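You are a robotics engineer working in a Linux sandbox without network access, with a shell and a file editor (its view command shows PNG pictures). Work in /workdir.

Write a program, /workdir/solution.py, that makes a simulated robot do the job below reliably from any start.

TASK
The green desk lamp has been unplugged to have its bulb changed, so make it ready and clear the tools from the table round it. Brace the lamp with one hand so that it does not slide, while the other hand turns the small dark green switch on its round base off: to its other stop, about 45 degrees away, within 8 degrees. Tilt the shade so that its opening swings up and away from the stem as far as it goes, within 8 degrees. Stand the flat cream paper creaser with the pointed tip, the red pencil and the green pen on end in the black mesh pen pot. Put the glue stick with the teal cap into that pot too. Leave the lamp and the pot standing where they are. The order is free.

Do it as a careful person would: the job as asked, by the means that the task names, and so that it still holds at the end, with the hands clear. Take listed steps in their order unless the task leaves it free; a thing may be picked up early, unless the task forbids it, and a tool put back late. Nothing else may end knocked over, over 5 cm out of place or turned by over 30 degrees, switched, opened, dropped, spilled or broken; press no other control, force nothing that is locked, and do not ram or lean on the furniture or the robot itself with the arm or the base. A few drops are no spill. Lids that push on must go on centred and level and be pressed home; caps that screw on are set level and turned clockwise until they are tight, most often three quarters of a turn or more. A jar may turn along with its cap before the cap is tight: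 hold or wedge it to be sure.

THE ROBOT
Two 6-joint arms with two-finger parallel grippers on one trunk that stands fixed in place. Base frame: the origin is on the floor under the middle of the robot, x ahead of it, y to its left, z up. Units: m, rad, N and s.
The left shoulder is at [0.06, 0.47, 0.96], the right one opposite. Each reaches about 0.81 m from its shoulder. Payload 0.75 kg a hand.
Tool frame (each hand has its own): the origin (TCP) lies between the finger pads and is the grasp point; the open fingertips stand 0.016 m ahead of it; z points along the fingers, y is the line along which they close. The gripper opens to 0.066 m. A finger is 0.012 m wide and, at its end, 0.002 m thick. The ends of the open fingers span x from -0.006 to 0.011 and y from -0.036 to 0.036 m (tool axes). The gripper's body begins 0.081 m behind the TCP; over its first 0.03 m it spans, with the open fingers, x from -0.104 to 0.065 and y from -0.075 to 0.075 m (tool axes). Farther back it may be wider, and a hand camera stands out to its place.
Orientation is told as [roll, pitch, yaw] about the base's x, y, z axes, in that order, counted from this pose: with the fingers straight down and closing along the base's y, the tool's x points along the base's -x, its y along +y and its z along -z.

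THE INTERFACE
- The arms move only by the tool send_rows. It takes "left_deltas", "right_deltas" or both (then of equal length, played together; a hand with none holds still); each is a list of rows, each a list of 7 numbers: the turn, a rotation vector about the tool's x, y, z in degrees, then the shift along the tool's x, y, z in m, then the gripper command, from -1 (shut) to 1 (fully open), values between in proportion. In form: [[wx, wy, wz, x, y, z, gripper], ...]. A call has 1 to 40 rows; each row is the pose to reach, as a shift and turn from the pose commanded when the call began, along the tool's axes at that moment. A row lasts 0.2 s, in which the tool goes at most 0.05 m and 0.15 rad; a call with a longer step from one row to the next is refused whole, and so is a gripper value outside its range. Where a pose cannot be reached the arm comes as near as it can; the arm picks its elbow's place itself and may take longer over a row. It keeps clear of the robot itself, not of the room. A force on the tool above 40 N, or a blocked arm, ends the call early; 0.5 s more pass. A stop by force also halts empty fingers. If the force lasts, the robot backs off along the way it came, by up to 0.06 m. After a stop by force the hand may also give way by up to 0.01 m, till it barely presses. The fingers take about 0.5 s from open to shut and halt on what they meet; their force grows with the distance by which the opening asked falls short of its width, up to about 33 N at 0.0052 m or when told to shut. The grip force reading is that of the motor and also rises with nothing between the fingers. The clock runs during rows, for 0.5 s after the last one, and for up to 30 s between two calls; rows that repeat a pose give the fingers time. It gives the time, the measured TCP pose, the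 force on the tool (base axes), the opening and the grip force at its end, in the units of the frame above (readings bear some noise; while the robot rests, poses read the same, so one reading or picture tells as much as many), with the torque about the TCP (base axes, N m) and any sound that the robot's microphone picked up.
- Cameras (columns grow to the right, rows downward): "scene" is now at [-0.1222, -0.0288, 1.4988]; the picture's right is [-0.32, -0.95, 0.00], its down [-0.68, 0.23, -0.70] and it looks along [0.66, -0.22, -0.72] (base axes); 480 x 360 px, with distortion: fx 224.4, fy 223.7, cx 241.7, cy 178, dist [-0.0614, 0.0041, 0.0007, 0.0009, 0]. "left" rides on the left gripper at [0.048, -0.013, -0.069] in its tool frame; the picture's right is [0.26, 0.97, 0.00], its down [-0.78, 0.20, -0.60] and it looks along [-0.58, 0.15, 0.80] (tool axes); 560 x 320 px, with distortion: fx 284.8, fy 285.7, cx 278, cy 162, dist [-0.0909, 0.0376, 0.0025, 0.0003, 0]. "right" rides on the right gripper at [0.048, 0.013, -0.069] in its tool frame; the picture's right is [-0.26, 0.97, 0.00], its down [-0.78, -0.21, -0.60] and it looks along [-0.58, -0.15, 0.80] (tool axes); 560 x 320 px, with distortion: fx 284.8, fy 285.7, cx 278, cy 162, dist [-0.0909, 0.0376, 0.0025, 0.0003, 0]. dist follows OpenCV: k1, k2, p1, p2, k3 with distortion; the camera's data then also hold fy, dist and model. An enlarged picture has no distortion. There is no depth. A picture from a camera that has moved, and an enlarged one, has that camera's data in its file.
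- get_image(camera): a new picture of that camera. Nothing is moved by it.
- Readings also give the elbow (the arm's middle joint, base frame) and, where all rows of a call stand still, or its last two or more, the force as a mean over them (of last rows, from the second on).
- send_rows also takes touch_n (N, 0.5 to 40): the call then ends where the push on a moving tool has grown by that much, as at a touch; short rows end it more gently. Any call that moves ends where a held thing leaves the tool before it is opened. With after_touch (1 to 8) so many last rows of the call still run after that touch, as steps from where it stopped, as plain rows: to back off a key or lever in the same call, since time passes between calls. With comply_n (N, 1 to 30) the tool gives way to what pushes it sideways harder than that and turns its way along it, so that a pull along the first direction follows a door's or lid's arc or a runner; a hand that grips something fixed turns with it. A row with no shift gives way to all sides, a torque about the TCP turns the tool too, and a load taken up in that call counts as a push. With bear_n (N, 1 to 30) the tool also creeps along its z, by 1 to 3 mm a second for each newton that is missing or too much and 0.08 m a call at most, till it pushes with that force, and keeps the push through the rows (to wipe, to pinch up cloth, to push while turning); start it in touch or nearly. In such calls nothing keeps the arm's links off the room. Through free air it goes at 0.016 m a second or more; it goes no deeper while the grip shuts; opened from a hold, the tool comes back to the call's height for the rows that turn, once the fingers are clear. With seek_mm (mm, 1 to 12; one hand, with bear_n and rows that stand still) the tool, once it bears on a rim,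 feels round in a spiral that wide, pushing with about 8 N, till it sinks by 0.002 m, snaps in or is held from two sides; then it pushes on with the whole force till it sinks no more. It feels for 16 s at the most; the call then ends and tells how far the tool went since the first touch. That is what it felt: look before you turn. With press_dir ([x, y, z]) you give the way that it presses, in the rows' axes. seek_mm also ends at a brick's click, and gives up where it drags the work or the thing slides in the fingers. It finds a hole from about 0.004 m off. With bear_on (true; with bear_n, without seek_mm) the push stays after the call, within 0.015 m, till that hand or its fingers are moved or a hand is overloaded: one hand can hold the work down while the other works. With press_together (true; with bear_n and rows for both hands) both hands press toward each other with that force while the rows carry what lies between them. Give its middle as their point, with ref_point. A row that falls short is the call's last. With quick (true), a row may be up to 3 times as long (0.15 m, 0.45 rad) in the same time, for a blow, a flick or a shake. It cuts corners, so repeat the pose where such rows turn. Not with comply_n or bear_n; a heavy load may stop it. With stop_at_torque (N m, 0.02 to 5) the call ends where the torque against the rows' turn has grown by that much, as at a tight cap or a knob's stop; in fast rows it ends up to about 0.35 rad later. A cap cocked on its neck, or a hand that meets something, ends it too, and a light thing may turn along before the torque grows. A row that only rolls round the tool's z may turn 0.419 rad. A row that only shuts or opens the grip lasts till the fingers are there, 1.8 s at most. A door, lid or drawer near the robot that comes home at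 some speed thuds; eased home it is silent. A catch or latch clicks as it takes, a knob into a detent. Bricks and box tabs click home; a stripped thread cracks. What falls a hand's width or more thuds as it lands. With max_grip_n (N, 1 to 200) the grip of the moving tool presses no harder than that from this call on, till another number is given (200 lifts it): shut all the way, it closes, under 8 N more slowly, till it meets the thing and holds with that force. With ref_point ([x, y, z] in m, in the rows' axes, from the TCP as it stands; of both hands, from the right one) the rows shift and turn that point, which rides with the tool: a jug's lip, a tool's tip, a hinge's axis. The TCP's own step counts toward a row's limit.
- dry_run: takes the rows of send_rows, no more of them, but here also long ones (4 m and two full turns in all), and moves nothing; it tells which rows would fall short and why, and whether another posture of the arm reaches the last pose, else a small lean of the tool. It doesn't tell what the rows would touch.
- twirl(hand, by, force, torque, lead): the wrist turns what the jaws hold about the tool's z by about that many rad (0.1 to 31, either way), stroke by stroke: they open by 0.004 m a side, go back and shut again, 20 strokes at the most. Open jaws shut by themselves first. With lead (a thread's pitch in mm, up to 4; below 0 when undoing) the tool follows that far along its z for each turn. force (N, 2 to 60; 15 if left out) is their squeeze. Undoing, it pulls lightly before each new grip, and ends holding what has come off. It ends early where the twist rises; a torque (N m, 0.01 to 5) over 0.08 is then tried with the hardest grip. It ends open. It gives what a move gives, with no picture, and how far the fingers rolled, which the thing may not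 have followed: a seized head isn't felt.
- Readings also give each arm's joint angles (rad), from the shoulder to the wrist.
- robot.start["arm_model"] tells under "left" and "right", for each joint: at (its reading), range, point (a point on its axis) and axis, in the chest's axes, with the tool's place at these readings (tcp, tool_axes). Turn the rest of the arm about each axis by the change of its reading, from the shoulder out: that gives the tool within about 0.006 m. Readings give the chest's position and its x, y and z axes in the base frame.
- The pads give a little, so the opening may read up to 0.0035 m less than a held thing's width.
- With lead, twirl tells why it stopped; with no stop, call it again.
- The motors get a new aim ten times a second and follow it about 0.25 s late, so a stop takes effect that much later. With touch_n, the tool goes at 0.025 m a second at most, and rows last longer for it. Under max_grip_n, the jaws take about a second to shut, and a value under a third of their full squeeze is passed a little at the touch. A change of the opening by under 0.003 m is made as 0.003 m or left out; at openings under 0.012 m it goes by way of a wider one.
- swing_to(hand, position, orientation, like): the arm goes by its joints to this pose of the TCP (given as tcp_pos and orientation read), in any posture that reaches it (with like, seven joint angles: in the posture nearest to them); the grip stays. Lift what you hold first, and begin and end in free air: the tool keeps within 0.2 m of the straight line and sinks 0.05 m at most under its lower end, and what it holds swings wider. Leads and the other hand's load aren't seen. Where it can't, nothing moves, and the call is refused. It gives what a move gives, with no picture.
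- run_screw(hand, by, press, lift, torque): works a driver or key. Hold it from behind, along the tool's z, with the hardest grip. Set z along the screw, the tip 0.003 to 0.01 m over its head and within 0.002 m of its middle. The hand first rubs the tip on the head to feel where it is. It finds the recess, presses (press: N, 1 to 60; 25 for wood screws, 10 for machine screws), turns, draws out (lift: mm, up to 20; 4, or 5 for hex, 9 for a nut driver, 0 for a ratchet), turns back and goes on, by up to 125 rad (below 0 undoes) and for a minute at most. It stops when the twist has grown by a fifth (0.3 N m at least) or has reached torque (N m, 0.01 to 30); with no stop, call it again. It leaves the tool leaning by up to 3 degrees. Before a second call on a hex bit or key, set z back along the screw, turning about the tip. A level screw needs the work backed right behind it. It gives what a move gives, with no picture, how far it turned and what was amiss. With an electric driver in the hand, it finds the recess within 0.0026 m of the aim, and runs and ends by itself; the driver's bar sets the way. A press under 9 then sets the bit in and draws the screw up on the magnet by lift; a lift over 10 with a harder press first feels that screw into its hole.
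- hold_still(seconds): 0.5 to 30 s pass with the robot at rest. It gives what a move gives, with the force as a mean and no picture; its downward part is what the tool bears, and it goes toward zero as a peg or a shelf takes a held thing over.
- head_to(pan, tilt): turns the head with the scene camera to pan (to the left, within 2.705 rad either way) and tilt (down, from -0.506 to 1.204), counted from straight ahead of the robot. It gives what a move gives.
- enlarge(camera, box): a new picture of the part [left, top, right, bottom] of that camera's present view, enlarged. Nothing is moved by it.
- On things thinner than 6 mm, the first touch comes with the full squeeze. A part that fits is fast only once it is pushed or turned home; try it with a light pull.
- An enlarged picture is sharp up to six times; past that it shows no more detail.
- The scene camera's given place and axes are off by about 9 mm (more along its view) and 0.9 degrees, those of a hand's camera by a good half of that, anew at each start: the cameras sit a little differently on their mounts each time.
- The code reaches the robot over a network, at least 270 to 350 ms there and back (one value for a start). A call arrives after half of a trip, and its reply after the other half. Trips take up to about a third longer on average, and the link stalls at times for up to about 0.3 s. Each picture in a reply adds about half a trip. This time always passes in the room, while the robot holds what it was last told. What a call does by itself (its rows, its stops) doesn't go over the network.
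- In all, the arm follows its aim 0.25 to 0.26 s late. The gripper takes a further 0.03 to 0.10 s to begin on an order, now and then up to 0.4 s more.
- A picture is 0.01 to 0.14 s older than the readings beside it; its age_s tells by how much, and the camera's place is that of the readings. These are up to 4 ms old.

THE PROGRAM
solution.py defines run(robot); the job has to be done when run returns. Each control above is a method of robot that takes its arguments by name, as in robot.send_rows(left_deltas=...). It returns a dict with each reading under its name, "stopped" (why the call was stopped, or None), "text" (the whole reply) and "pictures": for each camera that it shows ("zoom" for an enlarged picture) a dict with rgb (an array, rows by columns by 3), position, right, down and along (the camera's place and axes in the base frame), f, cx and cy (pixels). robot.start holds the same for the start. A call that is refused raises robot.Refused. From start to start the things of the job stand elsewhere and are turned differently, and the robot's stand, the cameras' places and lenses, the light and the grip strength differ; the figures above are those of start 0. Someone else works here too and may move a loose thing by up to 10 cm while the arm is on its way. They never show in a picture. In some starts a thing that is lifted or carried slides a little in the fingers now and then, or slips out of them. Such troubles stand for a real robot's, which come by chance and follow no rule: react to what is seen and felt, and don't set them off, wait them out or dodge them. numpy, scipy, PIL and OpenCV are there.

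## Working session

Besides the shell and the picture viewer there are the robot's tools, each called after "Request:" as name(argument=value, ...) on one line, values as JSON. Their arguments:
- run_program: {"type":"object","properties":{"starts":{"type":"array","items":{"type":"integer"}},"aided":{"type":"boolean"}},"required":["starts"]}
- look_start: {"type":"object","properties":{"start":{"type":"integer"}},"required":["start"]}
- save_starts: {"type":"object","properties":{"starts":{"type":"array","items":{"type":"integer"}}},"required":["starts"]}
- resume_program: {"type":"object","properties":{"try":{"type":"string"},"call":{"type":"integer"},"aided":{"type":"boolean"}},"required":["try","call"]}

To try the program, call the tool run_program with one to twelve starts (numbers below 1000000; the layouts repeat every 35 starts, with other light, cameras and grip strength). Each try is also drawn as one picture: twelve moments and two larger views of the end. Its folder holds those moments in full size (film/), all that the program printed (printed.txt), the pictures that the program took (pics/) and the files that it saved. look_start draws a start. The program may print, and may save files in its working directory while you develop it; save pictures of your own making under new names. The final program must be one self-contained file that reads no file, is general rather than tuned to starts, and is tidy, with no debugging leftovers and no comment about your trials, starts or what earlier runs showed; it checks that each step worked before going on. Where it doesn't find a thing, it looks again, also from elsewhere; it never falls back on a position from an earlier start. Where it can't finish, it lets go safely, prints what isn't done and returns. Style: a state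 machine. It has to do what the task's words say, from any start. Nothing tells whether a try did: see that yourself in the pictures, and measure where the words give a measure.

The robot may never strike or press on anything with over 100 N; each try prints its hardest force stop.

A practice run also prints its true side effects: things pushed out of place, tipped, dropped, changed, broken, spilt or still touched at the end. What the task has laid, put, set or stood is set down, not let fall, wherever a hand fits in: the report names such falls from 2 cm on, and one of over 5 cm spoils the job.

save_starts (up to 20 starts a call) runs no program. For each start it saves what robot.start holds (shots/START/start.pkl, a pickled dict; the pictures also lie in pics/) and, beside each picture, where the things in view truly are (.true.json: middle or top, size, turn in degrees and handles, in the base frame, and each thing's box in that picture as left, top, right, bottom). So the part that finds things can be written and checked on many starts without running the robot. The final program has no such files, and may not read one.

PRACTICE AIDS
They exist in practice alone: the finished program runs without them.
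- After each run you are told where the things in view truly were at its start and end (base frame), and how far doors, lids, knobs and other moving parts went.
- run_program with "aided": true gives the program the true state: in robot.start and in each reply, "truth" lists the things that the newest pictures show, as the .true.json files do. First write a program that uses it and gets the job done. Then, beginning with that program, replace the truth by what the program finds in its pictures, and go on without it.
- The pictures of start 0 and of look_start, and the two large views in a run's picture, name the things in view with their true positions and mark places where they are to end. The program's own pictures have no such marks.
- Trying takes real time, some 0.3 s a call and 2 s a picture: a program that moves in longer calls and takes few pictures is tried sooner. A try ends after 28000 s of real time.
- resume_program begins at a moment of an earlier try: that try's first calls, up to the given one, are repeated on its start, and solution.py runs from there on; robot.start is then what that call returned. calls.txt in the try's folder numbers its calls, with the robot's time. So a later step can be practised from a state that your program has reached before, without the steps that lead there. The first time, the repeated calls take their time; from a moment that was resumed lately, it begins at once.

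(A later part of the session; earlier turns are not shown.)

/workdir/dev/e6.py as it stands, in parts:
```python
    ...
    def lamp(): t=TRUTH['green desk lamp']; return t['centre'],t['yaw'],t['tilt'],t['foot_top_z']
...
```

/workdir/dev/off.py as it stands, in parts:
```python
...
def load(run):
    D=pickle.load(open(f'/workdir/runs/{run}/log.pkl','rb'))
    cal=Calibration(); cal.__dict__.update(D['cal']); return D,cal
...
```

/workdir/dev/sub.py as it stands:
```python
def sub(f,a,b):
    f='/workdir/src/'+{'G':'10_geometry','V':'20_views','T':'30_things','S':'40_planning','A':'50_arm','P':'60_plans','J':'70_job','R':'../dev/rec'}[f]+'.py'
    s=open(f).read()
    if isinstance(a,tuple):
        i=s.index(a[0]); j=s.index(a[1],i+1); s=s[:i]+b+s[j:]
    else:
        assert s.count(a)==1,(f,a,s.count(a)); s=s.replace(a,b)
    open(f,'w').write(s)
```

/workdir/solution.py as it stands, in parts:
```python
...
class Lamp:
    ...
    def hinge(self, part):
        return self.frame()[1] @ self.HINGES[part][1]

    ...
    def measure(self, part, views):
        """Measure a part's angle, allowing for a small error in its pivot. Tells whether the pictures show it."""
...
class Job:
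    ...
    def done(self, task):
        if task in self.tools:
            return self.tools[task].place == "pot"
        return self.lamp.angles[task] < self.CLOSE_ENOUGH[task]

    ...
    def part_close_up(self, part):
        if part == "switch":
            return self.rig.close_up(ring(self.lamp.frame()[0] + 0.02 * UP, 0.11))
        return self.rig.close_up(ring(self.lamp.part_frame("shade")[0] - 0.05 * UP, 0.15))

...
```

```bash
cd /workdir/dev && cat > e3.py <<'EOF'
from sub import sub
sub('J', '''        """Measure the part's angle; if it doesn't show, look at it along its hinge."""''',
 '''        """Measure the part's angle; unless it is seen at its stop, look at it again along its hinge."""''')
sub('J', '''        if not self.lamp.measure(part, [hand, self.part_close_up(part)]):
''', '''        if not (self.lamp.measure(part, [hand, self.part_close_up(part)]) and self.done(part)):
''')
EOF
python3 e3.py && cd .. && awk 'length>120' src/*.py; cat src/*.py > solution.py && python3 -c "import ast;ast.parse(open('solution.py').read())" && grep -n -i -e truth -e 'open(' -e pickle -e 'print(' solution.py; md5sum solution.py
```

```text
1748:                print(f"Setback in {state.__name__}: {trouble}.")
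2111:        print("Not done: " + "; ".join(undone) + "." if undone else "The job is done.")
103582ab4a3b82f2168f3d0a46fc68e2  solution.py
```

Request:
run_program(starts=[141,142,143,144,145,146,147,148,149,150,170,175])

```text
start 141: the program ran to its end; ended at 778 s after 251 calls; force stops 0; side effects: none; picture: runs/023_start141/film.png
truly, at the start (base frame, m): green desk lamp middle [0.469, -0.044, 0.939], turned -171.0 degrees; lamp switch middle [0.535, -0.015, 0.79], turned to 45.0 degrees (shut 0.0, open 45.0); lamp shade middle [0.443, -0.01, 1.063], turned to 0.0 degrees (shut -35.0, open 20.0); bone folder middle [0.458, -0.267, 0.752], turned -76.0 degrees; pen pot middle [0.372, 0.276, 0.799], turned 96.0 degrees; pencil middle [0.329, 0.158, 0.754], turned 17.0 degrees; pen middle [0.358, 0.092, 0.755], turned -172.0 degrees; glue stick middle [0.332, -0.014, 0.798], turned 167.0 degrees
truly, at the end (base frame, m): green desk lamp middle [0.469, -0.044, 0.939], turned -171.0 degrees; lamp switch middle [0.538, -0.006, 0.782], turned to -0.0 degrees (shut 0.0, open 45.0); lamp shade middle [0.439, 0.018, 1.095], turned to -34.7 degrees (shut -35.0, open 20.0); bone folder middle [0.374, 0.288, 0.829], turned -60.0 degrees; pen pot middle [0.37, 0.273, 0.799], turned 93.0 degrees; pencil middle [0.386, 0.264, 0.826], turned -176.0 degrees; pen middle [0.368, 0.268, 0.813], turned -121.0 degrees; glue stick middle [0.351, 0.277, 0.802], turned 64.0 degrees
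truly, parts that move: lamp switch turns from 0 (shut) to 45 (open) degrees: 45 at the start, 0 to 45 on the way, -0 at the end; lamp shade turns from -35 (shut) to 20 (open) degrees: 0 at the start, -35 to 0.6 on the way, -34.7 at the end; glue gun trigger slides from 0 (shut) to 12 (open) mm: -0 at the start, -0 to -0 on the way, -0 at the end; glue gun switch slides from 0 (shut) to 7 (open) mm: 0 at the start, 0 to 0 on the way, 0 at the end
The job is done.

start 142: the program ran to its end; ended at 822 s after 269 calls; force stops 0; side effects: none; picture: runs/023_start142/film.png
truly, at the start (base frame, m): green desk lamp middle [0.58, -0.03, 0.939], turned -90.0 degrees; lamp shade middle [0.542, -0.05, 1.063], turned to 0.1 degrees (shut -35.0, open 20.0); bone folder middle [0.519, -0.294, 0.752], turned -157.0 degrees; pen pot middle [0.508, 0.257, 0.799], turned 99.0 degrees; pencil middle [0.405, 0.169, 0.754], turned 120.0 degrees; pen middle [0.349, -0.038, 0.755], turned -72.0 degrees; glue stick middle [0.468, -0.079, 0.798], turned 4.0 degrees
truly, at the end (base frame, m): green desk lamp middle [0.579, -0.029, 0.939], turned -90.0 degrees; lamp switch middle [0.554, 0.046, 0.782], turned to -0.0 degrees (shut 0.0, open 45.0); lamp shade middle [0.512, -0.048, 1.095], turned to -34.6 degrees (shut -35.0, open 20.0); bone folder middle [0.518, 0.274, 0.827], turned -162.0 degrees; pen pot middle [0.508, 0.257, 0.799], turned 99.0 degrees; pencil middle [0.479, 0.266, 0.837], turned 127.0 degrees; pen middle [0.521, 0.256, 0.814], turned 107.0 degrees; glue stick middle [0.507, 0.238, 0.802], turned 43.0 degrees
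truly, parts that move: lamp shade turns from -35 (shut) to 20 (open) degrees: 0.1 at the start, -35 to 0.6 on the way, -34.6 at the end; lamp switch turns from 0 (shut) to 45 (open) degrees: 45 at the start, 0 to 45 on the way, -0 at the end; glue gun trigger slides from 0 (shut) to 12 (open) mm: -0 at the start, -0 to -0 on the way, -0 at the end
The job is done.

start 143: the program ran to its end; ended at 776 s after 265 calls; force stops 0; side effects: none; picture: runs/023_start143/film.png
truly, at the start (base frame, m): green desk lamp middle [0.506, -0.047, 0.939], turned -2.0 degrees; lamp switch middle [0.436, -0.062, 0.79], turned to 45.0 degrees (shut 0.0, open 45.0); lamp shade middle [0.524, -0.085, 1.063], turned to 0.0 degrees (shut -35.0, open 20.0); bone folder middle [0.485, -0.286, 0.752], turned -107.0 degrees; pen pot middle [0.496, 0.248, 0.799], turned 10.0 degrees; pencil middle [0.299, 0.256, 0.754], turned 87.0 degrees; pen middle [0.383, 0.096, 0.755], turned -28.0 degrees; glue stick middle [0.337, -0.059, 0.798], turned -98.0 degrees
truly, at the end (base frame, m): green desk lamp middle [0.506, -0.048, 0.939], turned 4.0 degrees; lamp switch middle [0.433, -0.079, 0.782], turned to -0.0 degrees (shut 0.0, open 45.0); lamp shade middle [0.53, -0.113, 1.095], turned to -34.7 degrees (shut -35.0, open 20.0); bone folder middle [0.5, 0.233, 0.827], turned 144.0 degrees; pen pot middle [0.496, 0.248, 0.799], turned 10.0 degrees; pencil middle [0.49, 0.237, 0.83], turned 103.0 degrees; pen middle [0.489, 0.224, 0.822], turned -129.0 degrees; glue stick middle [0.503, 0.267, 0.802], turned -98.0 degrees
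truly, parts that move: lamp switch turns from 0 (shut) to 45 (open) degrees: 45 at the start, 0 to 45 on the way, -0 at the end; lamp shade turns from -35 (shut) to 20 (open) degrees: 0 at the start, -35 to 0.7 on the way, -34.7 at the end; glue gun switch slides from 0 (shut) to 7 (open) mm: 0 at the start, 0 to 0 on the way, 0 at the end; glue gun trigger slides from 0 (shut) to 12 (open) mm: -0 at the start, -0 to -0 on the way, -0 at the end
Setback in insert: the pencil did not go down into the pot.
The job is done.

start 144: the program ran to its end; ended at 750 s after 257 calls; force stops 0; side effects: none; picture: runs/023_start144/film.png
truly, at the start (base frame, m): green desk lamp middle [0.547, -0.035, 0.941], turned 135.0 degrees; lamp shade middle [0.559, 0.005, 1.062], turned to 2.5 degrees (shut -35.0, open 20.0); bone folder middle [0.536, -0.206, 0.752], turned 169.0 degrees; pen pot middle [0.446, 0.203, 0.799], turned -104.0 degrees; pencil middle [0.379, 0.286, 0.754], turned -89.0 degrees; pen middle [0.299, -0.056, 0.755], turned -103.0 degrees; glue stick middle [0.382, -0.158, 0.798], turned -94.0 degrees
truly, at the end (base frame, m): green desk lamp middle [0.542, -0.031, 0.941], turned 139.0 degrees; lamp switch middle [0.613, -0.063, 0.783], turned to -0.0 degrees (shut 0.0, open 45.0); lamp shade middle [0.573, 0.034, 1.096], turned to -34.7 degrees (shut -35.0, open 20.0); bone folder middle [0.433, 0.201, 0.827], turned -32.0 degrees; pen pot middle [0.446, 0.203, 0.799], turned -104.0 degrees; pencil middle [0.447, 0.2, 0.832], turned 78.0 degrees; pen middle [0.451, 0.2, 0.811], turned 136.0 degrees; glue stick middle [0.466, 0.211, 0.802], turned -124.0 degrees
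truly, parts that move: lamp shade turns from -35 (shut) to 20 (open) degrees: 2.5 at the start, -35 to 3 on the way, -34.7 at the end; lamp switch turns from 0 (shut) to 45 (open) degrees: 45 at the start, 0 to 45 on the way, -0 at the end; glue gun trigger slides from 0 (shut) to 12 (open) mm: -0 at the start, -0 to -0 on the way, -0 at the end; glue gun switch slides from 0 (shut) to 7 (open) mm: 0 at the start, 0 to 0 on the way, 0 at the end
The job is done.

start 145: the program ran to its end; ended at 821 s after 274 calls; force stops 0; side effects: none; picture: runs/023_start145/film.png
truly, at the start (base frame, m): green desk lamp middle [0.59, -0.047, 0.939], turned -5.0 degrees; lamp shade middle [0.606, -0.086, 1.063], turned to 0.0 degrees (shut -35.0, open 20.0); bone folder middle [0.462, -0.276, 0.752], turned 91.0 degrees; pen pot middle [0.517, 0.349, 0.799], turned 12.0 degrees; pencil middle [0.381, 0.317, 0.754], turned -68.0 degrees; pen middle [0.362, 0.074, 0.755], turned 110.0 degrees; glue stick middle [0.461, -0.102, 0.798], turned 0.0 degrees
truly, at the end (base frame, m): green desk lamp middle [0.589, -0.047, 0.939], turned 1.0 degrees; lamp switch middle [0.514, -0.074, 0.782], turned to -0.0 degrees (shut 0.0, open 45.0); lamp shade middle [0.609, -0.112, 1.094], turned to -33.3 degrees (shut -35.0, open 20.0); bone folder middle [0.504, 0.341, 0.829], turned -14.0 degrees; pen pot middle [0.517, 0.349, 0.799], turned 12.0 degrees; pencil middle [0.529, 0.329, 0.829], turned -105.0 degrees; pen middle [0.511, 0.346, 0.813], turned 177.0 degrees; glue stick middle [0.508, 0.365, 0.803], turned 128.0 degrees
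truly, parts that move: lamp shade turns from -35 (shut) to 20 (open) degrees: 0 at the start, -33.5 to 0.7 on the way, -33.3 at the end; lamp switch turns from 0 (shut) to 45 (open) degrees: 45 at the start, 0 to 45 on the way, -0 at the end; glue gun trigger slides from 0 (shut) to 12 (open) mm: -0 at the start, -0 to -0 on the way, -0 at the end
Setback in reach: the paper creaser is not where it was.
The job is done.

start 146: the program ran to its end; ended at 867 s after 283 calls; force stops 0; side effects: none; picture: runs/023_start146/film.png
truly, at the start (base frame, m): green desk lamp middle [0.544, -0.055, 0.939], turned 163.0 degrees; lamp switch middle [0.615, -0.058, 0.79], turned to 45.0 degrees (shut 0.0, open 45.0); lamp shade middle [0.536, -0.013, 1.063], turned to 0.1 degrees (shut -35.0, open 20.0); bone folder middle [0.452, -0.321, 0.752], turned 95.0 degrees; pen pot middle [0.49, 0.275, 0.799], turned 45.0 degrees; pencil middle [0.323, 0.246, 0.754], turned 90.0 degrees; pen middle [0.341, 0.051, 0.755], turned 27.0 degrees; glue stick middle [0.306, -0.21, 0.798], turned 50.0 degrees
truly, at the end (base frame, m): green desk lamp middle [0.543, -0.054, 0.939], turned 163.0 degrees; lamp shade middle [0.544, 0.015, 1.095], turned to -34.7 degrees (shut -35.0, open 20.0); bone folder middle [0.489, 0.253, 0.829], turned -75.0 degrees; pen pot middle [0.49, 0.275, 0.799], turned 45.0 degrees; pencil middle [0.468, 0.279, 0.829], turned -144.0 degrees; pen middle [0.496, 0.272, 0.812], turned 132.0 degrees; glue stick middle [0.507, 0.285, 0.802], turned 19.0 degrees
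truly, parts that move: lamp switch turns from 0 (shut) to 45 (open) degrees: 45 at the start, -0 to 45 on the way, -0 at the end; lamp shade turns from -35 (shut) to 20 (open) degrees: 0.1 at the start, -35 to 0.8 on the way, -34.7 at the end; glue gun trigger slides from 0 (shut) to 12 (open) mm: -0 at the start, -0 to -0 on the way, -0 at the end
The job is done.

start 147: the program ran to its end; ended at 759 s after 252 calls; force stops 0; side effects: none; picture: runs/023_start147/film.png
truly, at the start (base frame, m): green desk lamp middle [0.58, 0.02, 0.939], turned -90.0 degrees; lamp switch middle [0.562, 0.089, 0.79], turned to 45.0 degrees (shut 0.0, open 45.0); lamp shade middle [0.542, 0.0, 1.063], turned to 0.1 degrees (shut -35.0, open 20.0); bone folder middle [0.557, -0.263, 0.752], turned 83.0 degrees; pen pot middle [0.557, 0.177, 0.799], turned -169.0 degrees; pencil middle [0.429, 0.303, 0.754], turned 144.0 degrees; pen middle [0.403, 0.076, 0.755], turned 109.0 degrees; glue stick middle [0.465, -0.064, 0.798], turned -109.0 degrees
truly, at the end (base frame, m): green desk lamp middle [0.581, 0.018, 0.939], turned -84.0 degrees; lamp switch middle [0.547, 0.09, 0.782], turned to -0.0 degrees (shut 0.0, open 45.0); lamp shade middle [0.517, -0.008, 1.095], turned to -34.4 degrees (shut -35.0, open 20.0); bone folder middle [0.579, 0.17, 0.832], turned 91.0 degrees; pen pot middle [0.557, 0.177, 0.799], turned -169.0 degrees; pencil middle [0.538, 0.162, 0.83], turned -91.0 degrees; pen middle [0.549, 0.172, 0.814], turned -101.0 degrees; glue stick middle [0.566, 0.161, 0.803], turned -31.0 degrees
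truly, parts that move: lamp switch turns from 0 (shut) to 45 (open) degrees: 45 at the start, 0 to 45 on the way, -0 at the end; lamp shade turns from -35 (shut) to 20 (open) degrees: 0.1 at the start, -35 to 0.7 on the way, -34.4 at the end
The job is done.

start 148: the program ran to its end; ended at 803 s after 265 calls; force stops 0; side effects: none; picture: runs/023_start148/film.png
truly, at the start (base frame, m): green desk lamp middle [0.531, 0.005, 0.939], turned -176.0 degrees; lamp switch middle [0.599, 0.028, 0.79], turned to 45.0 degrees (shut 0.0, open 45.0); lamp shade middle [0.508, 0.041, 1.063], turned to 0.1 degrees (shut -35.0, open 20.0); bone folder middle [0.447, -0.242, 0.752], turned -151.0 degrees; pen pot middle [0.456, 0.353, 0.799], turned 145.0 degrees; pencil middle [0.34, 0.15, 0.754], turned -124.0 degrees; pen middle [0.329, -0.025, 0.755], turned -94.0 degrees; glue stick middle [0.409, -0.06, 0.798], turned -109.0 degrees
truly, at the end (base frame, m): green desk lamp middle [0.53, 0.007, 0.939], turned -177.0 degrees; lamp switch middle [0.603, 0.037, 0.782], turned to -0.0 degrees (shut 0.0, open 45.0); lamp shade middle [0.507, 0.073, 1.095], turned to -34.6 degrees (shut -35.0, open 20.0); bone folder middle [0.474, 0.35, 0.829], turned -51.0 degrees; pen pot middle [0.456, 0.353, 0.799], turned 145.0 degrees; pencil middle [0.461, 0.324, 0.839], turned -88.0 degrees; pen middle [0.457, 0.344, 0.813], turned 40.0 degrees; glue stick middle [0.44, 0.354, 0.802], turned -154.0 degrees
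truly, parts that move: lamp switch turns from 0 (shut) to 45 (open) degrees: 45 at the start, 0 to 45 on the way, -0 at the end; lamp shade turns from -35 (shut) to 20 (open) degrees: 0.1 at the start, -35 to 0.7 on the way, -34.6 at the end; glue gun switch slides from 0 (shut) to 7 (open) mm: 0 at the start, 0 to 0 on the way, 0 at the end; glue gun trigger slides from 0 (shut) to 12 (open) mm: -0 at the start, -0 to -0 on the way, -0 at the end
Setback in take: the fingers missed the paper creaser.
The job is done.

start 149: the program ran to its end; ended at 816 s after 274 calls; force stops 0; side effects: none; picture: runs/023_start149/film.png
truly, at the start (base frame, m): green desk lamp middle [0.53, -0.03, 0.939], turned -90.0 degrees; lamp shade middle [0.492, -0.05, 1.063], turned to 0.1 degrees (shut -35.0, open 20.0); bone folder middle [0.463, -0.255, 0.752], turned -133.0 degrees; pen pot middle [0.478, 0.254, 0.799], turned 21.0 degrees; pencil middle [0.335, 0.082, 0.754], turned -117.0 degrees; pen middle [0.327, -0.051, 0.755], turned 32.0 degrees; glue stick middle [0.438, -0.155, 0.798], turned 20.0 degrees
truly, at the end (base frame, m): green desk lamp middle [0.531, -0.031, 0.939], turned -91.0 degrees; lamp switch middle [0.506, 0.044, 0.782], turned to -0.0 degrees (shut 0.0, open 45.0); lamp shade middle [0.463, -0.049, 1.095], turned to -34.7 degrees (shut -35.0, open 20.0); bone folder middle [0.472, 0.241, 0.827], turned 93.0 degrees; pen pot middle [0.478, 0.254, 0.799], turned 21.0 degrees; pencil middle [0.457, 0.237, 0.831], turned -86.0 degrees; pen middle [0.478, 0.24, 0.817], turned -58.0 degrees; glue stick middle [0.496, 0.267, 0.802], turned 149.0 degrees
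truly, parts that move: lamp shade turns from -35 (shut) to 20 (open) degrees: 0.1 at the start, -35 to 0.7 on the way, -34.7 at the end; lamp switch turns from 0 (shut) to 45 (open) degrees: 45 at the start, 0 to 45 on the way, -0 at the end; glue gun trigger slides from 0 (shut) to 12 (open) mm: -0 at the start, -0 to -0 on the way, -0 at the end
The job is done.

start 150: the program ran to its end; ended at 812 s after 263 calls; force stops 0; side effects: none; picture: runs/023_start150/film.png
truly, at the start (base frame, m): green desk lamp middle [0.519, -0.068, 0.939], turned -147.0 degrees; lamp shade middle [0.482, -0.047, 1.063], turned to 0.1 degrees (shut -35.0, open 20.0); bone folder middle [0.485, -0.297, 0.752], turned 115.0 degrees; pen pot middle [0.433, 0.238, 0.799], turned -80.0 degrees; pencil middle [0.378, 0.149, 0.754], turned -170.0 degrees; pen middle [0.351, 0.006, 0.755], turned 103.0 degrees; glue stick middle [0.399, -0.253, 0.798], turned -18.0 degrees
truly, at the end (base frame, m): green desk lamp middle [0.517, -0.068, 0.939], turned -147.0 degrees; lamp switch middle [0.566, -0.006, 0.782], turned to -0.0 degrees (shut 0.0, open 45.0); lamp shade middle [0.465, -0.023, 1.095], turned to -34.7 degrees (shut -35.0, open 20.0); bone folder middle [0.42, 0.26, 0.832], turned 80.0 degrees; pen pot middle [0.433, 0.238, 0.799], turned -80.0 degrees; pencil middle [0.458, 0.258, 0.839], turned 68.0 degrees; pen middle [0.442, 0.235, 0.813], turned -58.0 degrees; glue stick middle [0.434, 0.217, 0.802], turned -33.0 degrees
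truly, parts that move: lamp shade turns from -35 (shut) to 20 (open) degrees: 0.1 at the start, -35 to 0.7 on the way, -34.7 at the end; lamp switch turns from 0 (shut) to 45 (open) degrees: 45 at the start, 0 to 45 on the way, -0 at the end; glue gun trigger slides from 0 (shut) to 12 (open) mm: -0 at the start, -0 to -0 on the way, -0 at the end; glue gun switch slides from 0 (shut) to 7 (open) mm: 0 at the start, 0 to 0 on the way, 0 at the end
The job is done.

start 170: the program ran to its end; ended at 729 s after 243 calls; force stops 0; side effects: none; picture: runs/023_start170/film.png
truly, at the start (base frame, m): green desk lamp middle [0.468, -0.084, 0.939], turned 149.0 degrees; lamp switch middle [0.536, -0.104, 0.79], turned to 45.0 degrees (shut 0.0, open 45.0); lamp shade middle [0.47, -0.041, 1.063], turned to 0.1 degrees (shut -35.0, open 20.0); bone folder middle [0.3, -0.319, 0.752], turned -107.0 degrees; pen pot middle [0.38, 0.184, 0.799], turned -121.0 degrees; pencil middle [0.318, 0.311, 0.754], turned -179.0 degrees; pen middle [0.267, 0.111, 0.755], turned 81.0 degrees; glue stick middle [0.307, 0.002, 0.798], turned 50.0 degrees
truly, at the end (base frame, m): green desk lamp middle [0.467, -0.083, 0.939], turned 149.0 degrees; lamp switch middle [0.545, -0.099, 0.782], turned to -0.0 degrees (shut 0.0, open 45.0); lamp shade middle [0.485, -0.016, 1.095], turned to -34.7 degrees (shut -35.0, open 20.0); bone folder middle [0.368, 0.193, 0.839], turned -105.0 degrees; pen pot middle [0.38, 0.184, 0.799], turned -121.0 degrees; pencil middle [0.392, 0.204, 0.83], turned 108.0 degrees; pen middle [0.387, 0.177, 0.813], turned 71.0 degrees; glue stick middle [0.368, 0.176, 0.802], turned -74.0 degrees
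truly, parts that move: lamp switch turns from 0 (shut) to 45 (open) degrees: 45 at the start, 0 to 45 on the way, -0 at the end; lamp shade turns from -35 (shut) to 20 (open) degrees: 0.1 at the start, -35 to 0.7 on the way, -34.7 at the end; glue gun switch slides from 0 (shut) to 7 (open) mm: 0 at the start, 0 to 0 on the way, 0 at the end; glue gun trigger slides from 0 (shut) to 12 (open) mm: -0 at the start, -0 to -0 on the way, -0 at the end
The job is done.

start 175: the program ran to its end; ended at 1441 s after 480 calls; force stops 0; side effects: pen pot tipped; pen pot was pushed out of place; picture: runs/023_start175/film.png
truly, at the start (base frame, m): green desk lamp middle [0.53, -0.03, 0.939], turned -90.0 degrees; lamp switch middle [0.512, 0.039, 0.79], turned to 45.0 degrees (shut 0.0, open 45.0); lamp shade middle [0.492, -0.05, 1.063], turned to 0.1 degrees (shut -35.0, open 20.0); bone folder middle [0.522, -0.172, 0.752], turned 163.0 degrees; pen pot middle [0.44, 0.14, 0.799], turned 108.0 degrees; pencil middle [0.321, 0.111, 0.754], turned 112.0 degrees; pen middle [0.353, -0.069, 0.755], turned 175.0 degrees; glue stick middle [0.411, -0.014, 0.798], turned 170.0 degrees
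truly, at the end (base frame, m): green desk lamp middle [0.53, -0.032, 0.939], turned -91.0 degrees; lamp shade middle [0.464, -0.05, 1.094], turned to -33.4 degrees (shut -35.0, open 20.0); bone folder middle [0.488, 0.176, 0.761], turned 76.0 degrees; pen pot middle [0.471, 0.133, 0.789], turned 163.0 degrees; pencil middle [0.595, -0.35, 0.754], turned 60.0 degrees; glue stick middle [0.457, 0.141, 0.771], turned -16.0 degrees
truly, parts that move: lamp switch turns from 0 (shut) to 45 (open) degrees: 45 at the start, -0 to 45 on the way, -0 at the end; lamp shade turns from -35 (shut) to 20 (open) degrees: 0.1 at the start, -34.7 to 0.8 on the way, -33.4 at the end; glue gun switch slides from 0 (shut) to 7 (open) mm: 0 at the start, 0 to 0 on the way, 0 at the end; glue gun trigger slides from 0 (shut) to 12 (open) mm: -0 at the start, -0 to -0 on the way, -0 at the end
Setback in insert: the pot is not to be seen.
Setback in aim: there is no way into the pot with the pencil.
Setback in aim: there is no way into the pot with the pencil.
Setback in review: the pot is not to be seen.
Setback in review: the pot is not to be seen.
Setback in aim: the pot is not to be seen.
Setback in aim: the pot is not to be seen.
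Setback in aim: the pot is not to be seen.
Setback in aim: the pot is not to be seen.
Setback in aim: the pot is not to be seen.
Setback in aim: the pot is not to be seen.
Setback in aim: the pot is not to be seen.
Setback in aim: the pot is not to be seen.
Setback in aim: the pot is not to be seen.
Setback in aim: the pot is not to be seen.
Setback in aim: the pot is not to be seen.
Setback in aim: the pot is not to be seen.
Setback in aim: the pot is not to be seen.
Setback in aim: the pot is not to be seen.
Setback in aim: the pot is not to be seen.
Not done: the pencil is not in the pot.
```

View /workdir/runs/023_start175/film.png

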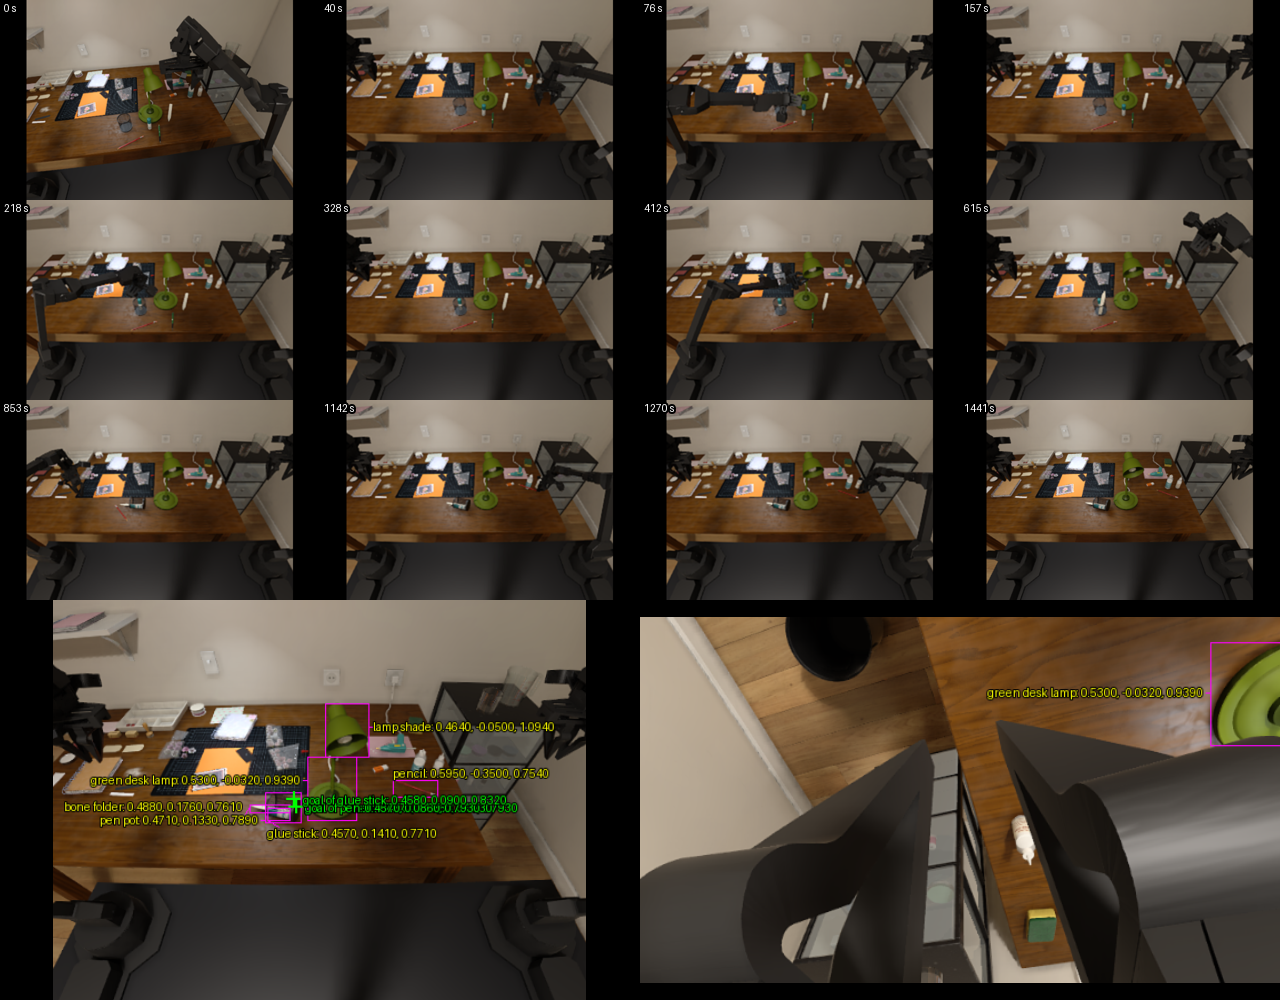

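```bash
cd /workdir/runs/023_start175 && ls; ls pics | wc -l; sed -n 1,3p calls.txt | cut -c1-300; awk 'NR>=225 && NR<=330' calls.txt | cut -c1-110 | head -110
```

```text
calls.txt
film
film.png
pics
printed.txt
solution.py
414
1 2.3 s send_rows
2 3.4 s swing_to
3 10.8 s send_rows
225 715.0 s send_rows
226 716.8 s send_rows
227 719.5 s send_rows
228 721.3 s send_rows
229 724.4 s send_rows
230 729.7 s send_rows
231 730.0 s enlarge
232 730.5 s enlarge
233 731.3 s enlarge
234 737.8 s send_rows
235 739.7 s send_rows
236 740.0 s get_image
237 746.5 s send_rows
238 746.9 s get_image
239 752.2 s send_rows
240 752.5 s get_image
241 759.4 s send_rows
242 762.7 s send_rows
243 764.6 s send_rows
244 764.9 s get_image
245 772.2 s send_rows
246 772.5 s get_image
247 777.9 s send_rows
248 778.3 s get_image
249 785.4 s send_rows
250 787.3 s hold_still
251 787.6 s enlarge
252 788.2 s enlarge
253 789.0 s enlarge
254 796.9 s send_rows
255 797.2 s get_image
256 804.3 s send_rows
257 804.6 s get_image
258 810.2 s send_rows
259 810.5 s get_image
260 817.8 s send_rows
261 821.2 s send_rows
262 821.5 s get_image
263 828.5 s send_rows
264 828.9 s get_image
265 834.3 s send_rows
266 834.6 s get_image
267 842.0 s send_rows
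268 843.9 s hold_still
269 844.2 s enlarge
270 844.8 s enlarge
271 845.6 s enlarge
272 853.0 s send_rows
273 853.4 s get_image
274 860.1 s send_rows
275 860.5 s get_image
276 866.4 s send_rows
277 866.7 s get_image
278 873.8 s send_rows
279 877.4 s send_rows
280 877.8 s get_image
281 884.8 s send_rows
282 885.1 s get_image
283 890.4 s send_rows
284 890.8 s get_image
285 897.6 s send_rows
286 915.6 s send_rows
287 920.9 s send_rows
288 921.2 s get_image
289 922.4 s enlarge
290 925.9 s send_rows
291 928.5 s send_rows
292 930.4 s send_rows
293 933.9 s send_rows
294 937.3 s send_rows
295 937.6 s get_image
296 938.7 s enlarge
297 950.6 s send_rows
298 950.9 s get_image
299 951.7 s enlarge
300 956.0 s send_rows
301 958.7 s send_rows
302 960.6 s send_rows
303 963.6 s send_rows
304 969.7 s send_rows
305 970.1 s enlarge
306 970.6 s enlarge
307 971.4 s enlarge
308 976.7 s send_rows
309 985.8 s send_rows
310 991.4 s send_rows
311 991.8 s get_image
312 992.8 s enlarge
313 996.6 s send_rows
314 998.4 s send_rows
315 1001.1 s send_rows
316 1003.0 s send_rows
317 1006.1 s send_rows
318 1006.4 s get_image
319 1007.5 s enlarge
320 1022.1 s send_rows
321 1025.6 s send_rows
322 1025.9 s get_image
323 1026.6 s enlarge
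324 1030.1 s hold_still
325 1032.9 s send_rows
326 1033.2 s get_image
327 1033.9 s enlarge
328 1036.9 s hold_still
329 1039.8 s send_rows
330 1040.1 s get_image
```

```bash
cd /workdir/runs/023_start175 && awk 'NR>=180 && NR<=226' calls.txt | tr '\n' ';' | sed 's/ s / /g'; echo; ls pics | grep png | awk 'NR>=80 && NR<=125' | tr '\n' ' '; cat /workdir/mont.py; cat /workdir/dev/rp.py | head -50
```

```text
180 584.8 send_rows;181 585.1 get_image;182 586.2 enlarge;183 589.4 send_rows;184 594.5 send_rows;185 594.9 get_image;186 595.8 enlarge;187 599.6 send_rows;188 602.7 send_rows;189 605.4 send_rows;190 614.9 send_rows;191 619.1 send_rows;192 624.5 send_rows;193 624.9 get_image;194 631.1 send_rows;195 631.5 enlarge;196 632.0 enlarge;197 632.8 enlarge;198 635.2 enlarge;199 644.6 send_rows;200 650.5 send_rows;201 650.8 get_image;202 651.9 enlarge;203 655.3 send_rows;204 658.0 send_rows;205 659.9 send_rows;206 663.4 send_rows;207 663.7 get_image;208 664.8 enlarge;209 677.5 send_rows;210 678.5 send_rows;211 678.9 get_image;212 679.7 enlarge;213 683.3 send_rows;214 685.1 send_rows;215 690.3 send_rows;216 690.6 get_image;217 691.5 enlarge;218 694.9 hold_still;219 699.5 send_rows;220 701.5 hold_still;221 703.7 hold_still;222 709.6 send_rows;223 709.9 get_image;224 710.9 enlarge;225 715.0 send_rows;226 716.8 send_rows;
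221_right.png 222_zoom.png 230_left.png 232_zoom.png 233_zoom.png 234_zoom.png 235_zoom.png 239_left.png 240_zoom.png 245_left.png 246_zoom.png 249_left.png 250_zoom.png 255_left.png 256_zoom.png 262_left.png 263_zoom.png 271_zoom.png 272_zoom.png 273_zoom.png 276_left.png 278_left.png 280_left.png 285_right.png 287_right.png 289_right.png 292_zoom.png 293_zoom.png 294_zoom.png 296_left.png 299_left.png 301_left.png 304_right.png 306_right.png 308_right.png 311_zoom.png 312_zoom.png 313_zoom.png 316_left.png 318_left.png 320_left.png 323_right.png 325_right.png 327_right.png 332_left.png 333_zoom.png import cv2,numpy as np,sys,os
def mont(files,out,cols=3,scale=1.0,label=True,gain=1.0):
    ims=[]
    for f in files:
        im=cv2.imread(f) if isinstance(f,str) else f.copy()
        if gain!=1: im=np.clip(255*(im/255.)**(1/gain),0,255).astype(np.uint8)
        if scale!=1: im=cv2.resize(im,None,fx=scale,fy=scale,interpolation=cv2.INTER_AREA if scale<1 else cv2.INTER_CUBIC)
        if label and isinstance(f,str): cv2.putText(im,os.path.basename(f)[:-4],(3,14),0,0.5,(0,255,255),1)
        ims.append(im)
    h=max(i.shape[0] for i in ims); w=max(i.shape[1] for i in ims)
    rows=(len(ims)+cols-1)//cols
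    o=np.zeros((rows*h,cols*w,3),np.uint8)
    for k,i in enumerate(ims): o[k//cols*h:k//cols*h+i.shape[0],k%cols*w:k%cols*w+i.shape[1]]=i
    cv2.imwrite(out,o)
if __name__=='__main__':
    mont(sys.argv[4:],sys.argv[1],int(sys.argv[2]),float(sys.argv[3]),gain=float(os.environ.get('G',1)))
from snap import *
def desk_at(r,call,state=None):
    D,cal=load(r); s=[s for s in D['desk'] if s['call']==call and (state is None or s['state']==state)][-1]
    rig=Rig(SimpleNamespace(start=D['start'])); cal.state,cal.play=D['log'][call-1]['cal']; rig.calibration=cal; rig.state=D['log'][call-1]['state']; rig.overview=D['overview']
    d=Desk(rig); d.lamp.place=np.r_[s['lamp'][0],0,0][:5]; d.lamp.angles=s['lamp'][1]; d.pot.centre=s['pot']; d.footholds=s['footholds']
    for t,v in zip(d.tools,s['tools']): t.put(*v)
    rig.table=d.table=TableMap([cal.scene_view(D['overview'])]); d.table.wood=cv2.imdecode(s['table'][1],0)>0
    C=Clutter.__new__(Clutter); C.low=np.r_[TableMap.LOW,TABLE+.005]; C.taken=np.zeros((140,230,34),bool); C.taken[tuple(D['clutter'].T)]=True; C.distances=distance_transform_edt(~C.taken)*.005; d.clutter=C
    return D,d,s
```

```bash
cd /workdir/runs/023_start175/pics && rm -f /workdir/v/a.png && G=1.5 python3 /workdir/mont.py /workdir/v/a.png 3 0.95 230_left.png 235_zoom.png 246_zoom.png 245_left.png 249_left.png 250_zoom.png 255_left.png 256_zoom.png 262_left.png; cat 255_left.json | head -c 600
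```

```text
{"position": [0.4682, 0.2226, 0.9414], "right": [-0.9227, -0.0222, 0.3847], "down": [-0.2918, 0.6926, -0.6597], "along": [-0.2518, -0.721, -0.6456], "f": 284.8, "cx": 278.0, "cy": 162.0, "fy": 285.7, "dist": [-0.0909, 0.0376, 0.0025, 0.0003, 0], "model": "radial", "age_s": 0.104}
```

View /workdir/v/a.png

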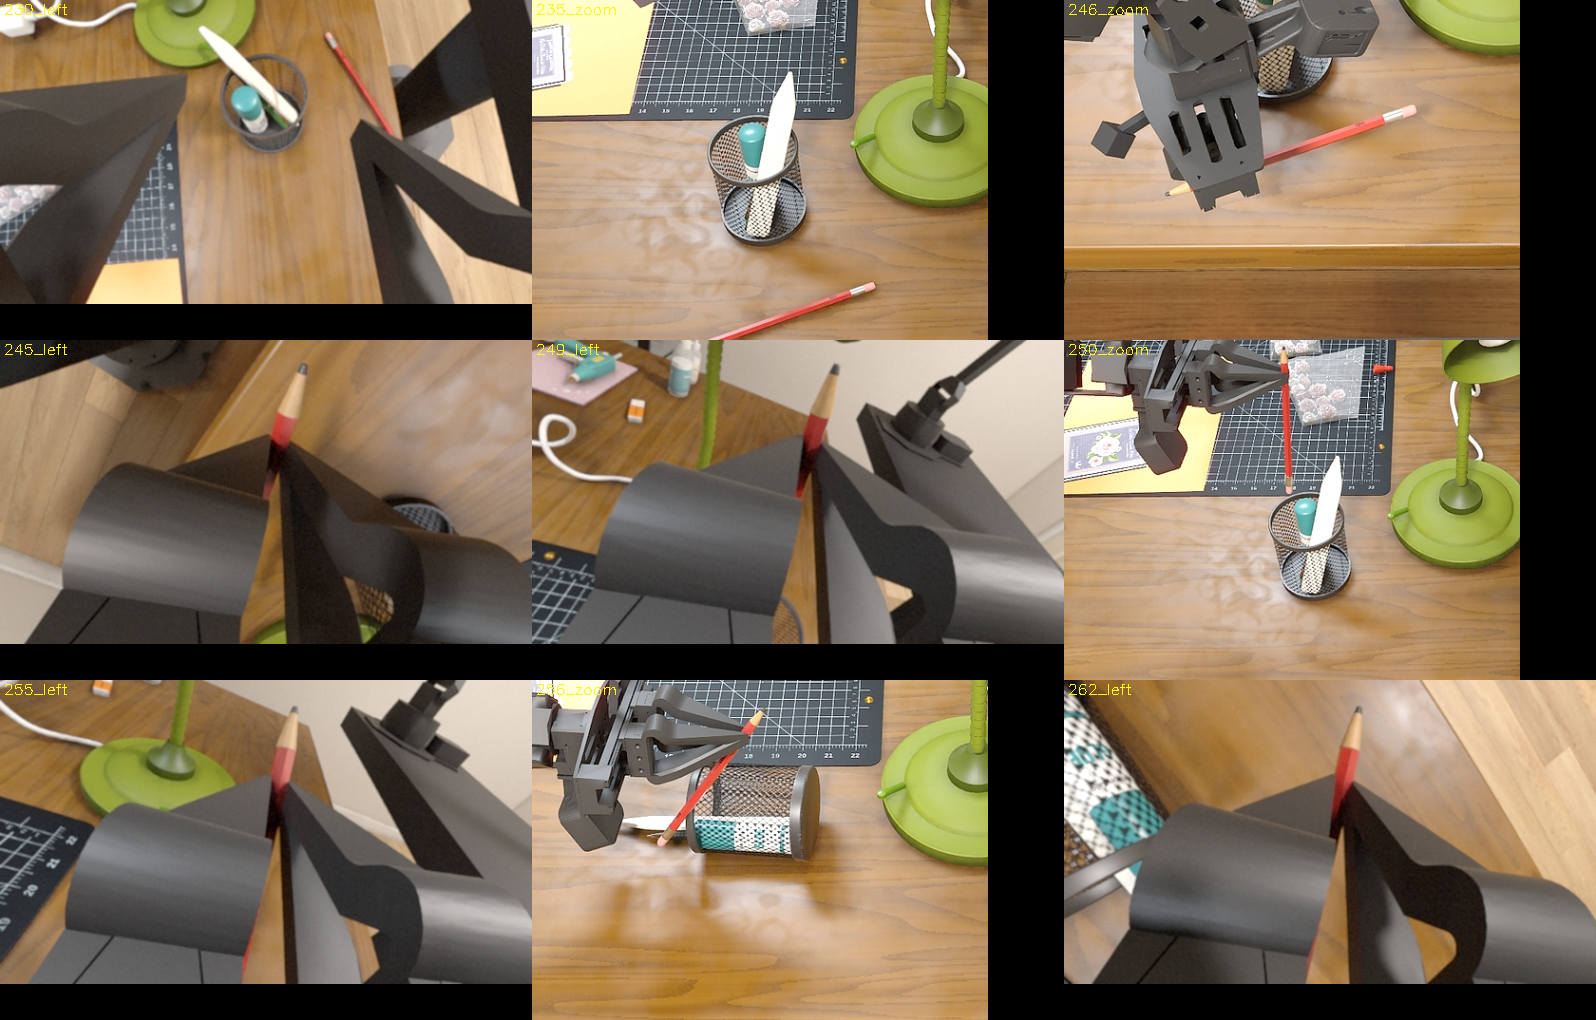

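```bash
cd /workdir && cp solution.py dev/final_023.py && cat runs/023_start175/pics/249_left.json; echo; cat runs/023_start175/pics/250_zoom.json; echo; cat > solution.py <<'EOF'
import numpy as np
from scipy.spatial.transform import Rotation
def run(robot):
    s = robot.start
    R = Rotation.from_euler("xyz", s["left_orientation"]).as_matrix() @ np.diag([-1.0, 1, -1])
    print(s["left_tcp_pos"], R.round(2).tolist())
    def show(k, r):
        z = robot.enlarge(camera="scene", box=[170, 130, 310, 235])
        T = {t["name"]: t for t in z["truth"]}
        if k == 0: print(T.get("pencil"))
        print(k, np.round(r["left_tcp_pos"], 4).tolist(), np.round(r["left_ft_force"], 1).tolist(),
              *[f"{n[:6]} {np.round(np.array(T[n]['centre'])*1000).astype(int).tolist()} y{T[n]['yaw']:.0f} t{T[n]['tilt']}" for n in ("pencil", "pen pot", "glue stick") + (("pen", "bone folder") if k == 0 else ()) if n in T])
    show(0, s)
    way = np.array(WAY); way /= np.linalg.norm(way)
    for k in range(1, 13):
        r = robot.send_rows(left_deltas=[[0, 0, 0, *(R.T @ way * 0.005), -1]] * 2)
        show(k, r)
EOF
python3 - <<'EOF'
import json,numpy as np
a,b=[json.load(open(f'/workdir/runs/023_start175/pics/{n}_left.json')) for n in (249,255)]
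w=np.array(b['position'])-a['position']; print(w, np.linalg.norm(w))
s=open('/workdir/solution.py').read().replace('WAY',str(w.round(4).tolist())); open('/workdir/solution.py','w').write(s)
EOF
```

```text
{"position": [0.487, 0.2122, 1.0584], "right": [-0.9203, -0.0327, 0.3898], "down": [-0.3017, 0.6934, -0.6543], "along": [-0.2489, -0.7198, -0.648], "f": 284.8, "cx": 278.0, "cy": 162.0, "fy": 285.7, "dist": [-0.0909, 0.0376, 0.0025, 0.0003, 0], "model": "radial", "age_s": 0.083}
{"position": [-0.1203, -0.0, 1.4944], "right": [0.0, -1.0, 0.0], "down": [-0.7506, 0.0, -0.6608], "along": [0.6608, 0.0, -0.7506], "f": 819.2, "cx": 385.7, "cy": 172.3, "age_s": 0.086}
[-0.0188  0.0104 -0.117 ] 0.11895629449507915
```

Request:
resume_program(try="023_start175", call=214, aided=true)

```text
start 175: the program ran to its end; ended at 707 s after 25 calls; force stops 0; side effects: pen pot was pushed out of place; pencil is still touched; picture: runs/024_start175/film.png
truly, at the start (base frame, m): green desk lamp middle [0.53, -0.03, 0.939], turned -90.0 degrees; lamp switch middle [0.512, 0.039, 0.79], turned to 45.0 degrees (shut 0.0, open 45.0); lamp shade middle [0.492, -0.05, 1.063], turned to 0.1 degrees (shut -35.0, open 20.0); bone folder middle [0.522, -0.172, 0.752], turned 163.0 degrees; pen pot middle [0.44, 0.14, 0.799], turned 108.0 degrees; pencil middle [0.321, 0.111, 0.754], turned 112.0 degrees; pen middle [0.353, -0.069, 0.755], turned 175.0 degrees; glue stick middle [0.411, -0.014, 0.798], turned 170.0 degrees
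truly, at the end (base frame, m): green desk lamp middle [0.53, -0.032, 0.939], turned -91.0 degrees; lamp switch middle [0.506, 0.043, 0.782], turned to -0.0 degrees (shut 0.0, open 45.0); lamp shade middle [0.464, -0.05, 1.094], turned to -33.4 degrees (shut -35.0, open 20.0); bone folder middle [0.456, 0.168, 0.844], turned 20.0 degrees; pen pot middle [0.447, 0.166, 0.811], turned 111.0 degrees; pencil middle [0.464, 0.177, 0.911], turned -80.0 degrees; glue stick middle [0.458, 0.178, 0.809], turned -112.0 degrees; gold stud middle [0.651, 0.071, 0.754], turned -90.0 degrees; ivory paper rosebud middle [0.706, 0.174, 0.757], turned -12.0 degrees; small pale pink paper rose middle [0.716, 0.149, 0.759], turned 89.0 degrees; small pale pink paper rose middle [0.728, 0.178, 0.759], turned -120.0 degrees; pale pink paper rosebud middle [0.739, 0.158, 0.758], turned 155.0 degrees; small pale pink paper rose middle [0.746, 0.188, 0.764], turned 119.0 degrees; small pale pink paper rose middle [0.75, 0.138, 0.759], turned 96.0 degrees; green desk lamp cord middle [0.693, -0.047, 0.788]; medium pale pink paper rose middle [0.76, 0.166, 0.76], turned -117.0 degrees
truly, parts that move: lamp switch turns from 0 (shut) to 45 (open) degrees: 45 at the start, -0 to 45 on the way, -0 at the end; lamp shade turns from -35 (shut) to 20 (open) degrees: 0.1 at the start, -34.7 to 0.8 on the way, -33.4 at the end; glue gun trigger slides from 0 (shut) to 12 (open) mm: -0 at the start, -0 to -0 on the way, -0 at the end
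[0.4645, 0.1513, 0.9973] [[0.14, -0.99, -0.02], [-0.13, 0.0, -0.99], [0.98, 0.14, -0.12]]
{'name': 'pencil', 'centre': [0.466, 0.149, 0.952], 'size': [0.172, 0.008, 0.008], 'yaw': -31.0, 'tilt': 85, 'foot_top_z': [0.867, 1.038]}
0 [0.4645, 0.1513, 0.9973] [-12.2, 3.7, 0.4] pencil [466, 149, 952] y-31 t85 pen po [440, 140, 799] y108 t0 glue s [457, 142, 803] y-106 t1 pen [443, 130, 816] y-41 t75 bone f [443, 123, 831] y-30 t67
1 [0.4648, 0.1511, 0.9972] [-6.1, 0.7, 4.0] pencil [467, 149, 952] y-32 t85 pen po [440, 140, 799] y108 t0 glue s [457, 142, 803] y-106 t1
2 [0.465, 0.151, 0.9931] [2.5, -0.6, 5.2] pencil [467, 149, 948] y-34 t85 pen po [440, 140, 799] y108 t0 glue s [457, 142, 803] y-106 t1
3 [0.4651, 0.1512, 0.9887] [2.3, -0.6, 4.5] pencil [467, 149, 944] y-34 t85 pen po [440, 140, 799] y108 t0 glue s [457, 142, 803] y-106 t1
4 [0.4635, 0.1515, 0.9837] [3.3, -2.1, 4.7] pencil [466, 149, 939] y-34 t85 pen po [440, 140, 799] y108 t0 glue s [457, 142, 803] y-106 t1
5 [0.4632, 0.1517, 0.9809] [3.3, -0.6, 6.9] pencil [466, 149, 936] y-32 t85 pen po [440, 140, 799] y108 t0 glue s [457, 142, 802] y-106 t0
6 [0.4636, 0.1518, 0.979] [2.5, -0.2, 9.2] pencil [466, 153, 935] y-50 t80 pen po [440, 140, 799] y108 t0 glue s [457, 147, 803] y-106 t7
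7 [0.4627, 0.152, 0.9773] [2.8, -1.5, 10.8] pencil [465, 156, 934] y-55 t78 pen po [440, 140, 799] y108 t0 glue s [456, 150, 804] y-107 t11
8 [0.4625, 0.1519, 0.9762] [4.3, -2.0, 11.9] pencil [465, 156, 933] y-54 t77 pen po [440, 140, 799] y108 t0 glue s [455, 150, 804] y-108 t12
9 [0.4606, 0.1522, 0.9638] [2.1, -1.0, 8.2] pencil [464, 169, 924] y-75 t65 pen po [445, 155, 808] y108 t17 glue s [456, 167, 809] y-111 t30
10 [0.4592, 0.1529, 0.9578] [3.3, -1.0, 6.7] pencil [463, 172, 920] y-77 t63 pen po [446, 159, 809] y109 t21 glue s [457, 171, 809] y-112 t35
11 [0.459, 0.154, 0.9525] [3.6, -1.5, 5.9] pencil [464, 175, 916] y-79 t61 pen po [447, 163, 810] y110 t25 glue s [458, 175, 809] y-112 t39
12 [0.4584, 0.1545, 0.9471] [3.9, -0.7, 7.0] pencil [464, 177, 912] y-80 t58 pen po [447, 166, 811] y110 t28 glue s [458, 178, 809] y-112 t42
```

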